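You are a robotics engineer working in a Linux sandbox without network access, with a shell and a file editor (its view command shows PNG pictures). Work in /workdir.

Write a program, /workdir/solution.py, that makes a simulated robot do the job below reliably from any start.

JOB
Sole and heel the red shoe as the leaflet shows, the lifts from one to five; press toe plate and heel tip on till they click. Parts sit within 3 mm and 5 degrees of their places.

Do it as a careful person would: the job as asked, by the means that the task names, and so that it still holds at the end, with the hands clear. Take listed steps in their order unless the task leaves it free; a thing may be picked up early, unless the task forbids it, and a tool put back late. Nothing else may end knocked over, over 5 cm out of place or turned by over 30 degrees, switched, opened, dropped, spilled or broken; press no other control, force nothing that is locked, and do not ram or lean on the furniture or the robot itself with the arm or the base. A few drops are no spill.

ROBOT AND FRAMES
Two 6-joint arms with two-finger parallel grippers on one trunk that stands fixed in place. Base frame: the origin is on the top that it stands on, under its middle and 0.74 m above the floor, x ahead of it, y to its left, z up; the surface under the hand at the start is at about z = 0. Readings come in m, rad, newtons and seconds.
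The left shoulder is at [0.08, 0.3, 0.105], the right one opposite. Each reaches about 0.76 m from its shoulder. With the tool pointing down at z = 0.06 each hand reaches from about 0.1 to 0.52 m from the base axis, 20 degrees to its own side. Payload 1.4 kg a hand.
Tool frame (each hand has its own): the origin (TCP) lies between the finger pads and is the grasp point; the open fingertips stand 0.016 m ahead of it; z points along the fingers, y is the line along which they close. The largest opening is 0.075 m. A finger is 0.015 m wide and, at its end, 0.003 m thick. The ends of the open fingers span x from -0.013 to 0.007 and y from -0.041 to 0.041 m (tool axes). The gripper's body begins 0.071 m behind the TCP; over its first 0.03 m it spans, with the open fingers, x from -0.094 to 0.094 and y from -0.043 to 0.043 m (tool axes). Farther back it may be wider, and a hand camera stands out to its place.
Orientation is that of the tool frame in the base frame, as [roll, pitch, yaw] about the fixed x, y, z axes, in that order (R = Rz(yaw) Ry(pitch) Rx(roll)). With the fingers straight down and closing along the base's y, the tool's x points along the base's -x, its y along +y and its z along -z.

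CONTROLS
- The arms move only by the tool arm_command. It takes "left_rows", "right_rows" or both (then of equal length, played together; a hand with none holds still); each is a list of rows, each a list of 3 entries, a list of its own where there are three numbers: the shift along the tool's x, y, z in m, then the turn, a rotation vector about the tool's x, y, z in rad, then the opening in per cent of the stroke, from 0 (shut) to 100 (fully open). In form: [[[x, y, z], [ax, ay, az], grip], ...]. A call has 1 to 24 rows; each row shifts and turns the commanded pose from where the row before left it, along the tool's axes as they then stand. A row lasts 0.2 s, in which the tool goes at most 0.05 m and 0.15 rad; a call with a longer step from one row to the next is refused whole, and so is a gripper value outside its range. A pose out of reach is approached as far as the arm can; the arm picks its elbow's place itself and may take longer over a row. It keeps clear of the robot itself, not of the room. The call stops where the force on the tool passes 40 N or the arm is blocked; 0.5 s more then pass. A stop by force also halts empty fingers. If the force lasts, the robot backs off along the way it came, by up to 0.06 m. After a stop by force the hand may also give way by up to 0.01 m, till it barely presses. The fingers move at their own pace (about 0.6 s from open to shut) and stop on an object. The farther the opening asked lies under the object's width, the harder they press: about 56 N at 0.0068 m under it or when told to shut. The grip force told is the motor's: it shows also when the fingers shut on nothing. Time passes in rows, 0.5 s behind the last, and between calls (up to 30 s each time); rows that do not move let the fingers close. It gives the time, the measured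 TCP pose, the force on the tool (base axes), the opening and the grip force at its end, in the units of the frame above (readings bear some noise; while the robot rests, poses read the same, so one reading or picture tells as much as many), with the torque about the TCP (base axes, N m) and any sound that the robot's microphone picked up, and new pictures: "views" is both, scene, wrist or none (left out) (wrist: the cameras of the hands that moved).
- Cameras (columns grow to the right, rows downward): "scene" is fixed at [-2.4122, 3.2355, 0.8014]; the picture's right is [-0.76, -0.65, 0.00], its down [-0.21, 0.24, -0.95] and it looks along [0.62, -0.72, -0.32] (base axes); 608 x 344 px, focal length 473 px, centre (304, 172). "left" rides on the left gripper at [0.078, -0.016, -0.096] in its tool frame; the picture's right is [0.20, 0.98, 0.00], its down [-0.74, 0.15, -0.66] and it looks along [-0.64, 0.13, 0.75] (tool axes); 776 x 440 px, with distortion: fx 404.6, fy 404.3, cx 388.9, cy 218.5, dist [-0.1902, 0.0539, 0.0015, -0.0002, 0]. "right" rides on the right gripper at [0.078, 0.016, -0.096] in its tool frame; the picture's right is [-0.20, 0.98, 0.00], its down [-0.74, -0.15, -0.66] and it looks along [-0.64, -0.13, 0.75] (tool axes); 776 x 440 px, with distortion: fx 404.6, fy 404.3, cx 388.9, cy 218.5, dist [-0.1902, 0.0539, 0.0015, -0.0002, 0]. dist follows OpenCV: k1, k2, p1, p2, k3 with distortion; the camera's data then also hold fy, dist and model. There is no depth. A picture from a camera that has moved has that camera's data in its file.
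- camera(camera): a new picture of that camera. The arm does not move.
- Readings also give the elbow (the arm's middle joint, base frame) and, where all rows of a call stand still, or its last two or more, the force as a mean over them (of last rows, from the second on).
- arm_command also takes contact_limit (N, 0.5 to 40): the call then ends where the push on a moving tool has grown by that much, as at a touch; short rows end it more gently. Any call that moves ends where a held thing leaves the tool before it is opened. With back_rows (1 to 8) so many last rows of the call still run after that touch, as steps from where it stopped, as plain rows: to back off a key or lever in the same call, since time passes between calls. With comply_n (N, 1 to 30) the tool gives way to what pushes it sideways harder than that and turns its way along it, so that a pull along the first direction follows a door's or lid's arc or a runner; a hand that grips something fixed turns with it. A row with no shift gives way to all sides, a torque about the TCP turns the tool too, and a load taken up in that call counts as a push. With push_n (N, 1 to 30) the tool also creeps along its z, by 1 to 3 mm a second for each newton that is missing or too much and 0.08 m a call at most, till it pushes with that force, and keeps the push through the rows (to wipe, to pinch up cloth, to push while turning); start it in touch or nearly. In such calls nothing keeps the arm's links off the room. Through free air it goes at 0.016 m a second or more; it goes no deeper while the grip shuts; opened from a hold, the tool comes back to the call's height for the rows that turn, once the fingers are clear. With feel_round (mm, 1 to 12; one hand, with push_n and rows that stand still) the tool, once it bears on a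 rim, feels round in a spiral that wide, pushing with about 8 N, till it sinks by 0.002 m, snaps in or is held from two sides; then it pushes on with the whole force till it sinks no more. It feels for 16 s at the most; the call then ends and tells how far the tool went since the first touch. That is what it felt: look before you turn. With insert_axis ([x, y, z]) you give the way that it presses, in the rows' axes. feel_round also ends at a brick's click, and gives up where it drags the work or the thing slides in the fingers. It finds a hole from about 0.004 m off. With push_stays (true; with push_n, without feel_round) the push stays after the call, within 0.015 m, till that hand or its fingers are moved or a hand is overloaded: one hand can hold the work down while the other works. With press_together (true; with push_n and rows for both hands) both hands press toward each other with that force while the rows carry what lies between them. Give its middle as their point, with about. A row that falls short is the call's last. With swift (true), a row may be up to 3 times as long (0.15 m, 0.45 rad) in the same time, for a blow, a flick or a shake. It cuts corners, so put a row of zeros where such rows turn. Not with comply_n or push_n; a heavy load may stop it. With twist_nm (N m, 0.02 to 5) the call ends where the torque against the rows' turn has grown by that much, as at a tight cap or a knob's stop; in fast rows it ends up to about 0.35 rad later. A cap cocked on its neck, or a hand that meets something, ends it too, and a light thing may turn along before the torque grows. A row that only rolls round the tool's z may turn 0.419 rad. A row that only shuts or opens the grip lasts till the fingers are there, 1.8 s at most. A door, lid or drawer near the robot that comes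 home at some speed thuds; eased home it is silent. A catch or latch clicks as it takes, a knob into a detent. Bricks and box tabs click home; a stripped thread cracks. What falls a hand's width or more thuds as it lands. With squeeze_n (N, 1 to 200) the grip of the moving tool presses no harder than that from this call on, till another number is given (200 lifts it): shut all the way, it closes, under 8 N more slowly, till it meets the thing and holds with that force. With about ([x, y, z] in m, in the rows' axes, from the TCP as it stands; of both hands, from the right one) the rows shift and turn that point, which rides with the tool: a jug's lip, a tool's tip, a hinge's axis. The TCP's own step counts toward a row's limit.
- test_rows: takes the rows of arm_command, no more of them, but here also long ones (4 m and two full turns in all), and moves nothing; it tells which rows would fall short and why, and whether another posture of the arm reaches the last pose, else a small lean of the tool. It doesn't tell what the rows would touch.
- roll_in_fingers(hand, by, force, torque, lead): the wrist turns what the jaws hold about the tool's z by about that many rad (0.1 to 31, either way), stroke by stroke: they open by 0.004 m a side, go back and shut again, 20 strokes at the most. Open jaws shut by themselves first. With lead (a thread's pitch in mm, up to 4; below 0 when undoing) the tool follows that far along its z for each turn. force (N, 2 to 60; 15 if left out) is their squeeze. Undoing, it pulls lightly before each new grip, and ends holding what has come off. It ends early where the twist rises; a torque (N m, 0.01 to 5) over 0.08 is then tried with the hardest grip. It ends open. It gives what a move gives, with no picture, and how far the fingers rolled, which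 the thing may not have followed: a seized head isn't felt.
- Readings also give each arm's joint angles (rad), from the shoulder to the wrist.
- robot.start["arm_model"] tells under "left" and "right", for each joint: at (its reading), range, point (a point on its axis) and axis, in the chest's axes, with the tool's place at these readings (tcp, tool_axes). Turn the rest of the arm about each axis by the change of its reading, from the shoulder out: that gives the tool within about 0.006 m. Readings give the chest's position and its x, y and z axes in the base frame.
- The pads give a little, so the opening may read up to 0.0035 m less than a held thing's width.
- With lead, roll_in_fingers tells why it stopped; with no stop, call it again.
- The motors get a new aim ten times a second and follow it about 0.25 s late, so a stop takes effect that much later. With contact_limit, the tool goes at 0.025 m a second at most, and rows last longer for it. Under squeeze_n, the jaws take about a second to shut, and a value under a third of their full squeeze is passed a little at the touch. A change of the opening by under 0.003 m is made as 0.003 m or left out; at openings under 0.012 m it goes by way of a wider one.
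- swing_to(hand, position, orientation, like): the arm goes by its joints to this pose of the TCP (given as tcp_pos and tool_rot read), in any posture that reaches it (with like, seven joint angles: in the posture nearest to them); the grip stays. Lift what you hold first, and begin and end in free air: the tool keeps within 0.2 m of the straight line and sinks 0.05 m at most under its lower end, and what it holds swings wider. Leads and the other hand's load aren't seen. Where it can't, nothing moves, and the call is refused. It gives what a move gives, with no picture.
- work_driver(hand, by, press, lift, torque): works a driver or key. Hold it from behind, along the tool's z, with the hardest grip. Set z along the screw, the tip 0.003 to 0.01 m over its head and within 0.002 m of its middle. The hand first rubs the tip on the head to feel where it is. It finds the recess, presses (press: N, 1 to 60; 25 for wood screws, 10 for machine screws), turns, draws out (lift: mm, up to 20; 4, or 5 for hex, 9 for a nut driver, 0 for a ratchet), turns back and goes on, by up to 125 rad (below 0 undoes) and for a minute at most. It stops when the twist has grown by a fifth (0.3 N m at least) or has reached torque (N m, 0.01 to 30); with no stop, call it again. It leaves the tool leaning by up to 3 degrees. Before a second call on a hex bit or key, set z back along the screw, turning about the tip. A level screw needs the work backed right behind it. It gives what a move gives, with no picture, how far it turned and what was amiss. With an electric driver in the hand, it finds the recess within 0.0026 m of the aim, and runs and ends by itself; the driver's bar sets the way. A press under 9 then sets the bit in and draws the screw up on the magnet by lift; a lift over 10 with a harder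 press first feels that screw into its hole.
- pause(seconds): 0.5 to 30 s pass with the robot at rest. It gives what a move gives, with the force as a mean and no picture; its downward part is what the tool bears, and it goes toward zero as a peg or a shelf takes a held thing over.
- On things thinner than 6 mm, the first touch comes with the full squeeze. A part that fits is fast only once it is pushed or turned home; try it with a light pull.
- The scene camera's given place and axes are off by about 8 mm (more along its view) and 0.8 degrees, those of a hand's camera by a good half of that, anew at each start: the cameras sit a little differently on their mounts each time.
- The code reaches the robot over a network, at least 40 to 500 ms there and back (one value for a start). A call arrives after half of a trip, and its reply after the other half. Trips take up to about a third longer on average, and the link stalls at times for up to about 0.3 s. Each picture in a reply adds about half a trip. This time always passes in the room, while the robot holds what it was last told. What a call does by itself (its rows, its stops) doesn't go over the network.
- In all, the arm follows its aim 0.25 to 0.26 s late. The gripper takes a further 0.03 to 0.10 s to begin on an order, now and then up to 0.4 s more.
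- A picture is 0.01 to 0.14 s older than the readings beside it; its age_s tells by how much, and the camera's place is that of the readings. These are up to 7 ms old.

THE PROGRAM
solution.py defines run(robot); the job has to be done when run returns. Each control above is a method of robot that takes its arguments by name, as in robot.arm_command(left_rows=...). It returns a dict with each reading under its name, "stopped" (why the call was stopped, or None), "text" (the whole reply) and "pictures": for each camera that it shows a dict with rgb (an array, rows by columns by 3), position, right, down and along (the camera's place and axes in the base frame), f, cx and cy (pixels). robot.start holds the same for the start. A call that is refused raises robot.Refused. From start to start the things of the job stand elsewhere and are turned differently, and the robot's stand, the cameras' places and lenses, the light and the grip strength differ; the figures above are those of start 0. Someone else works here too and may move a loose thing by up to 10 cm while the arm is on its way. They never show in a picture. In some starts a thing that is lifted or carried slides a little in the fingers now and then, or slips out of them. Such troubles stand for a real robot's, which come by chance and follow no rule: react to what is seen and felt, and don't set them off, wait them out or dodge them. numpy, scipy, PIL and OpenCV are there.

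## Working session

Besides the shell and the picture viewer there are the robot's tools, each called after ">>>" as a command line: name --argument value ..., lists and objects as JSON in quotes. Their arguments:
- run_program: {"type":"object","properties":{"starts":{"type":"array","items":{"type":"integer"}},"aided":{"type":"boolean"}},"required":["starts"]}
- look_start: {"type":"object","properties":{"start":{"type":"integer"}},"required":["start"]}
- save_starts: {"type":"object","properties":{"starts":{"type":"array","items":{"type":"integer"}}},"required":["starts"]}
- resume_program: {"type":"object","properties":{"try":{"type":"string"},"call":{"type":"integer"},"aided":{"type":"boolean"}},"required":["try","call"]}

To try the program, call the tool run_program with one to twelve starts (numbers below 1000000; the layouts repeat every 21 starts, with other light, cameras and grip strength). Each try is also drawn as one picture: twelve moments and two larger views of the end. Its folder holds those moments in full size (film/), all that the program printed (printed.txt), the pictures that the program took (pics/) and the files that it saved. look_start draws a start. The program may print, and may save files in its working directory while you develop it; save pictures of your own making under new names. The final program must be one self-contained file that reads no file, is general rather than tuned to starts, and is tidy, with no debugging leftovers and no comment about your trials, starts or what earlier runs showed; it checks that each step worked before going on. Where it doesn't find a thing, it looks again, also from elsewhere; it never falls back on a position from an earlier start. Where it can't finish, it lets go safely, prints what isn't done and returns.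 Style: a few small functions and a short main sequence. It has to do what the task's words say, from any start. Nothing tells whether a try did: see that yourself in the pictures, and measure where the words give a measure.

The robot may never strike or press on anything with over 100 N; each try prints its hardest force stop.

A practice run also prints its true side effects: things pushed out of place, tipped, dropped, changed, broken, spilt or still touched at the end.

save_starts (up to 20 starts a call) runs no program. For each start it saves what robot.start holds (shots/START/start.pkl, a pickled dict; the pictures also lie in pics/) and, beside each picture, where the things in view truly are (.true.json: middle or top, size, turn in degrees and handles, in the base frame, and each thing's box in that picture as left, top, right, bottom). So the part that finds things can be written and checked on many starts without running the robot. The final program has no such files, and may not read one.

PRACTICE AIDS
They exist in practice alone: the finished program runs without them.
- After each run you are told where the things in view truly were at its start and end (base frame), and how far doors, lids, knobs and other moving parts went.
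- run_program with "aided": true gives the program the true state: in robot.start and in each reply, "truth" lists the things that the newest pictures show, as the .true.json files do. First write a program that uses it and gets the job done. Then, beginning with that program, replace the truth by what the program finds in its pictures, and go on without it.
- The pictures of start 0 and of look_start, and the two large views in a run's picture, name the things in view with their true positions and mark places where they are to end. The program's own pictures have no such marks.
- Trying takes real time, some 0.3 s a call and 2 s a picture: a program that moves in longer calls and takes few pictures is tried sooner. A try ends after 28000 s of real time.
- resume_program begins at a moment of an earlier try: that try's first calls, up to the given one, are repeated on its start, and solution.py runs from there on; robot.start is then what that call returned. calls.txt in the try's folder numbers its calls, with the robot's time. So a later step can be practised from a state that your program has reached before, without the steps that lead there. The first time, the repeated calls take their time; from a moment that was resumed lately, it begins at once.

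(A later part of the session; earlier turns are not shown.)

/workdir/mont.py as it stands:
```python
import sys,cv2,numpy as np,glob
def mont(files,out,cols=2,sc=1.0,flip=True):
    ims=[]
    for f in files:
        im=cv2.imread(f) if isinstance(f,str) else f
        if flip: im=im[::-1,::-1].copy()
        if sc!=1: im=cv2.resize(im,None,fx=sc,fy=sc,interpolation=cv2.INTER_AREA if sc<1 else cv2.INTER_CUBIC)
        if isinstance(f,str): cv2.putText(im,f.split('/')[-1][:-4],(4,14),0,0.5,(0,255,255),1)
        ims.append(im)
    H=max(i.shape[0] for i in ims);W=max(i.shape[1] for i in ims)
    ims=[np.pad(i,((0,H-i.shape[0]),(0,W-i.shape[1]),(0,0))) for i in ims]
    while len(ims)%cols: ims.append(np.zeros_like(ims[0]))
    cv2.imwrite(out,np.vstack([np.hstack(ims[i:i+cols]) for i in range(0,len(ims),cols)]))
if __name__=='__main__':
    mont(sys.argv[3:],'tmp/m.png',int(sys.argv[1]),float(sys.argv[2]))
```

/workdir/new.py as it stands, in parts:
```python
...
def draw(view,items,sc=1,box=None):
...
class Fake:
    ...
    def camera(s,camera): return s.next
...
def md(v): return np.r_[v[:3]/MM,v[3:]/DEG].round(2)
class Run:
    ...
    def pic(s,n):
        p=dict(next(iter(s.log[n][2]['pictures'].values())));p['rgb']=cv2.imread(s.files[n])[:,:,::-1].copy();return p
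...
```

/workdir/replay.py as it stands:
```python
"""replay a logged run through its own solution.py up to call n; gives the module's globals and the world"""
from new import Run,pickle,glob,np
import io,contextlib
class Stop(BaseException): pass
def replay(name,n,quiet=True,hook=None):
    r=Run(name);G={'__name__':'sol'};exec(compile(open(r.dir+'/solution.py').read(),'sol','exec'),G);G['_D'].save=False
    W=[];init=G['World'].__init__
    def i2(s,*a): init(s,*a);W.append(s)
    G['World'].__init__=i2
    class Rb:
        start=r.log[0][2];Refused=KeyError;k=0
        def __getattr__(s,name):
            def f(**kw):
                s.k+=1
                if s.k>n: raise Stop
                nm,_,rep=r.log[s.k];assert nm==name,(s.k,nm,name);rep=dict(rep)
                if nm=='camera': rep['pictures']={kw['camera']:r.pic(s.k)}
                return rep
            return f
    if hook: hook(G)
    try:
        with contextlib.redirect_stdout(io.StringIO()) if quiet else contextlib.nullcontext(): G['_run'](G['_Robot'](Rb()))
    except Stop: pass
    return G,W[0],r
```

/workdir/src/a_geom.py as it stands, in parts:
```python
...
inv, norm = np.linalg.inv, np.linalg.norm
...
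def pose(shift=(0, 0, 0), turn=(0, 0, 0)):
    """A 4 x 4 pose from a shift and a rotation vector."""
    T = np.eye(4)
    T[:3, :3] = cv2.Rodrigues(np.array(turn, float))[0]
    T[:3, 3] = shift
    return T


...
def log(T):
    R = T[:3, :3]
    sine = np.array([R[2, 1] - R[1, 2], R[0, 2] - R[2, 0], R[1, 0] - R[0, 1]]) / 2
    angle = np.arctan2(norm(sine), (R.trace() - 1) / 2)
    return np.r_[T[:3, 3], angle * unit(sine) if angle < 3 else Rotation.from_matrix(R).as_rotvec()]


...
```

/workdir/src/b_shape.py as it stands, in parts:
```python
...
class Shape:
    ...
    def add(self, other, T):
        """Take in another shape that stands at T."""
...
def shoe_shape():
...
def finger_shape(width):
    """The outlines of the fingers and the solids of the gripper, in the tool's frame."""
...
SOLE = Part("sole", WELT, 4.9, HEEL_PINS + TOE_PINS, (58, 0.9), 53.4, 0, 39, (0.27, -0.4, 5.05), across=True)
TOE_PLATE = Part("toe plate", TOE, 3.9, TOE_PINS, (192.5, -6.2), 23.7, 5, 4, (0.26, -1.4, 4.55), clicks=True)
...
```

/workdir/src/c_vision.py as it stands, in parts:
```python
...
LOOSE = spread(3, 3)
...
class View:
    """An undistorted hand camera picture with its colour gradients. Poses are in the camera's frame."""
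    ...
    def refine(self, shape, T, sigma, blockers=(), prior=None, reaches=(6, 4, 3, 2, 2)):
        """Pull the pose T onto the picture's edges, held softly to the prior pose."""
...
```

View /workdir/tmp/m.png

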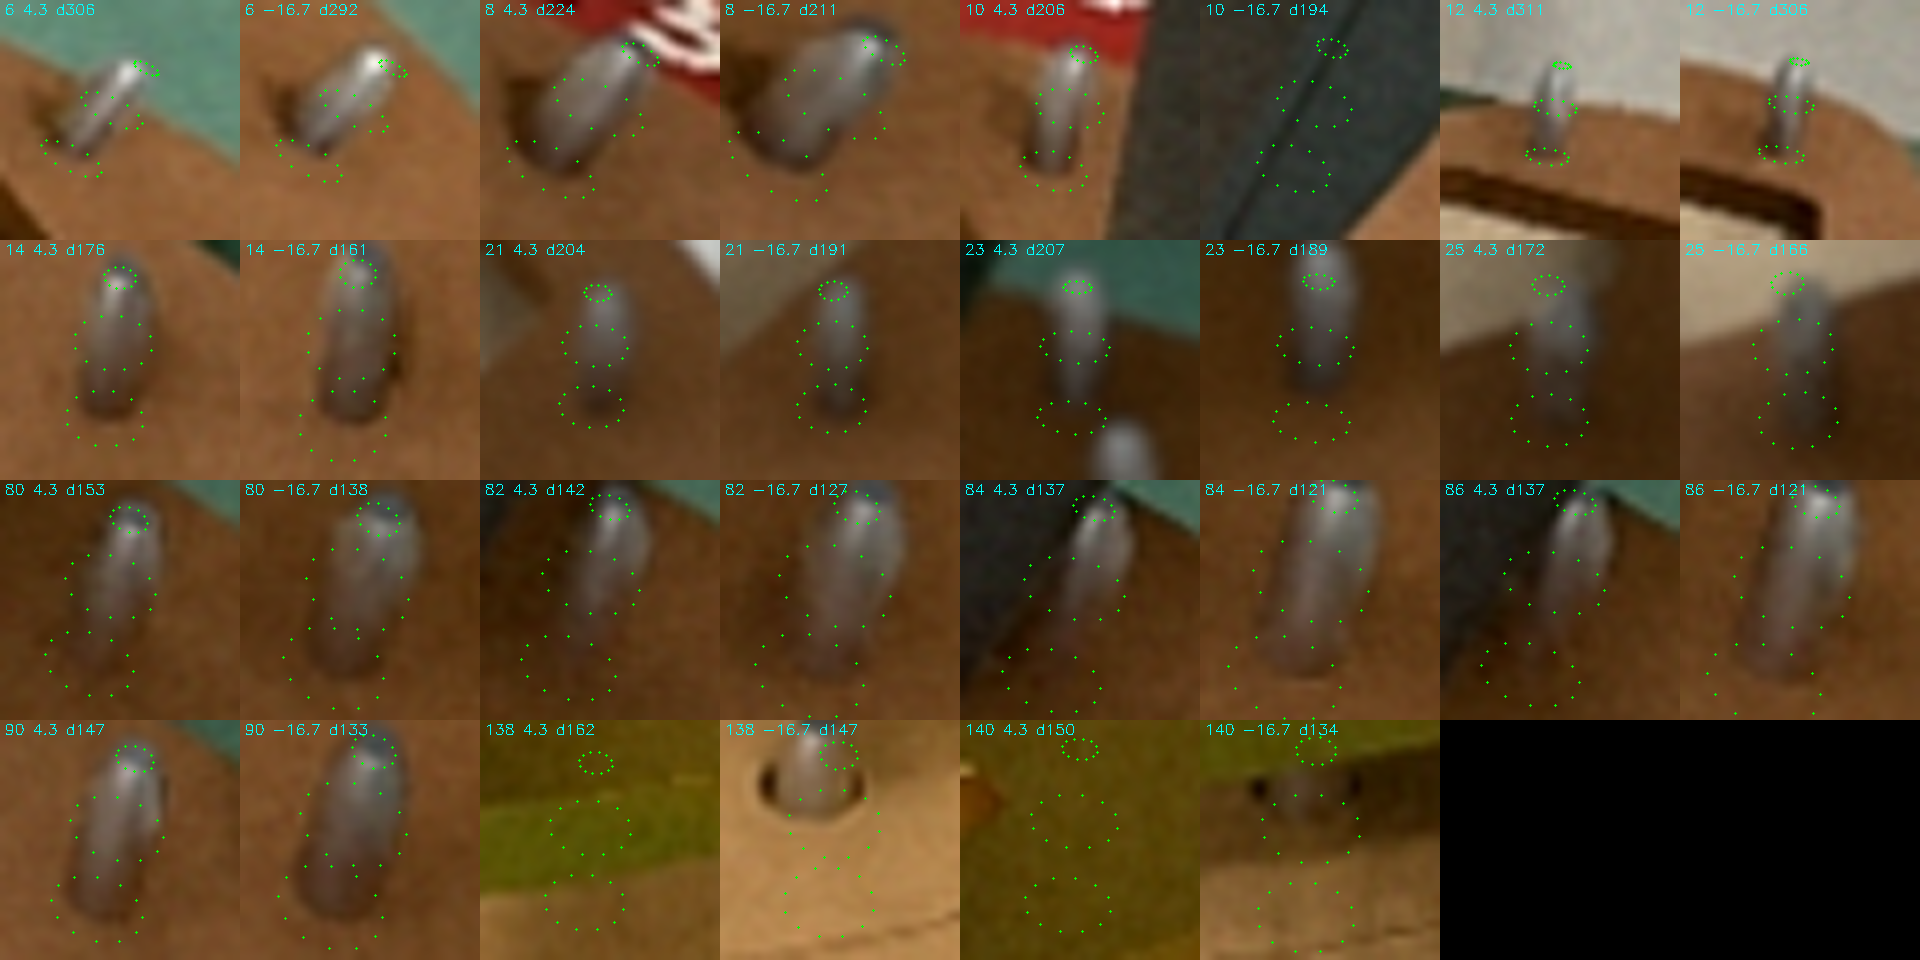

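```bash
cd /workdir; cat > t2.py <<'E'
from new import *
from replay import replay
G,w,r=replay('011',138)
a=w.left;view=View(r.pic(138));view.blockers=[(finger_shape(a.width),inv(a.mount)),(TOE_PLATE.shape,inv(a.mount)@a.grasp)]
T=inv(a.camera()@inv(inv(a.mount)@a.local@a.mount))@w.shoe.pose
S=shoe_shape().add(SOLE.shape,SOLE.seat);ims=[]
for T0 in T,inv(a.camera())@w.shoe.pose:
    g=view.refine(S,T0,LOOSE);print(g.support,g.share,md(log(inv(T@TOE_PLATE.seat)@g.pose@TOE_PLATE.seat)))
    ims.append(draw(view,[(S,g.pose)],3,(380,80,960,310)))
mont(ims,'tmp/m.png',1)
E
OMP_NUM_THREADS=1 python t2.py
```

```text
0.5216546565861263 0.5628415300546448 [-0.35  6.54 -5.83  4.17  1.36  2.5 ]
0.48470845381874383 0.5595628415300546 [-0.1   2.18 -1.85  1.86  0.73  1.01]
```

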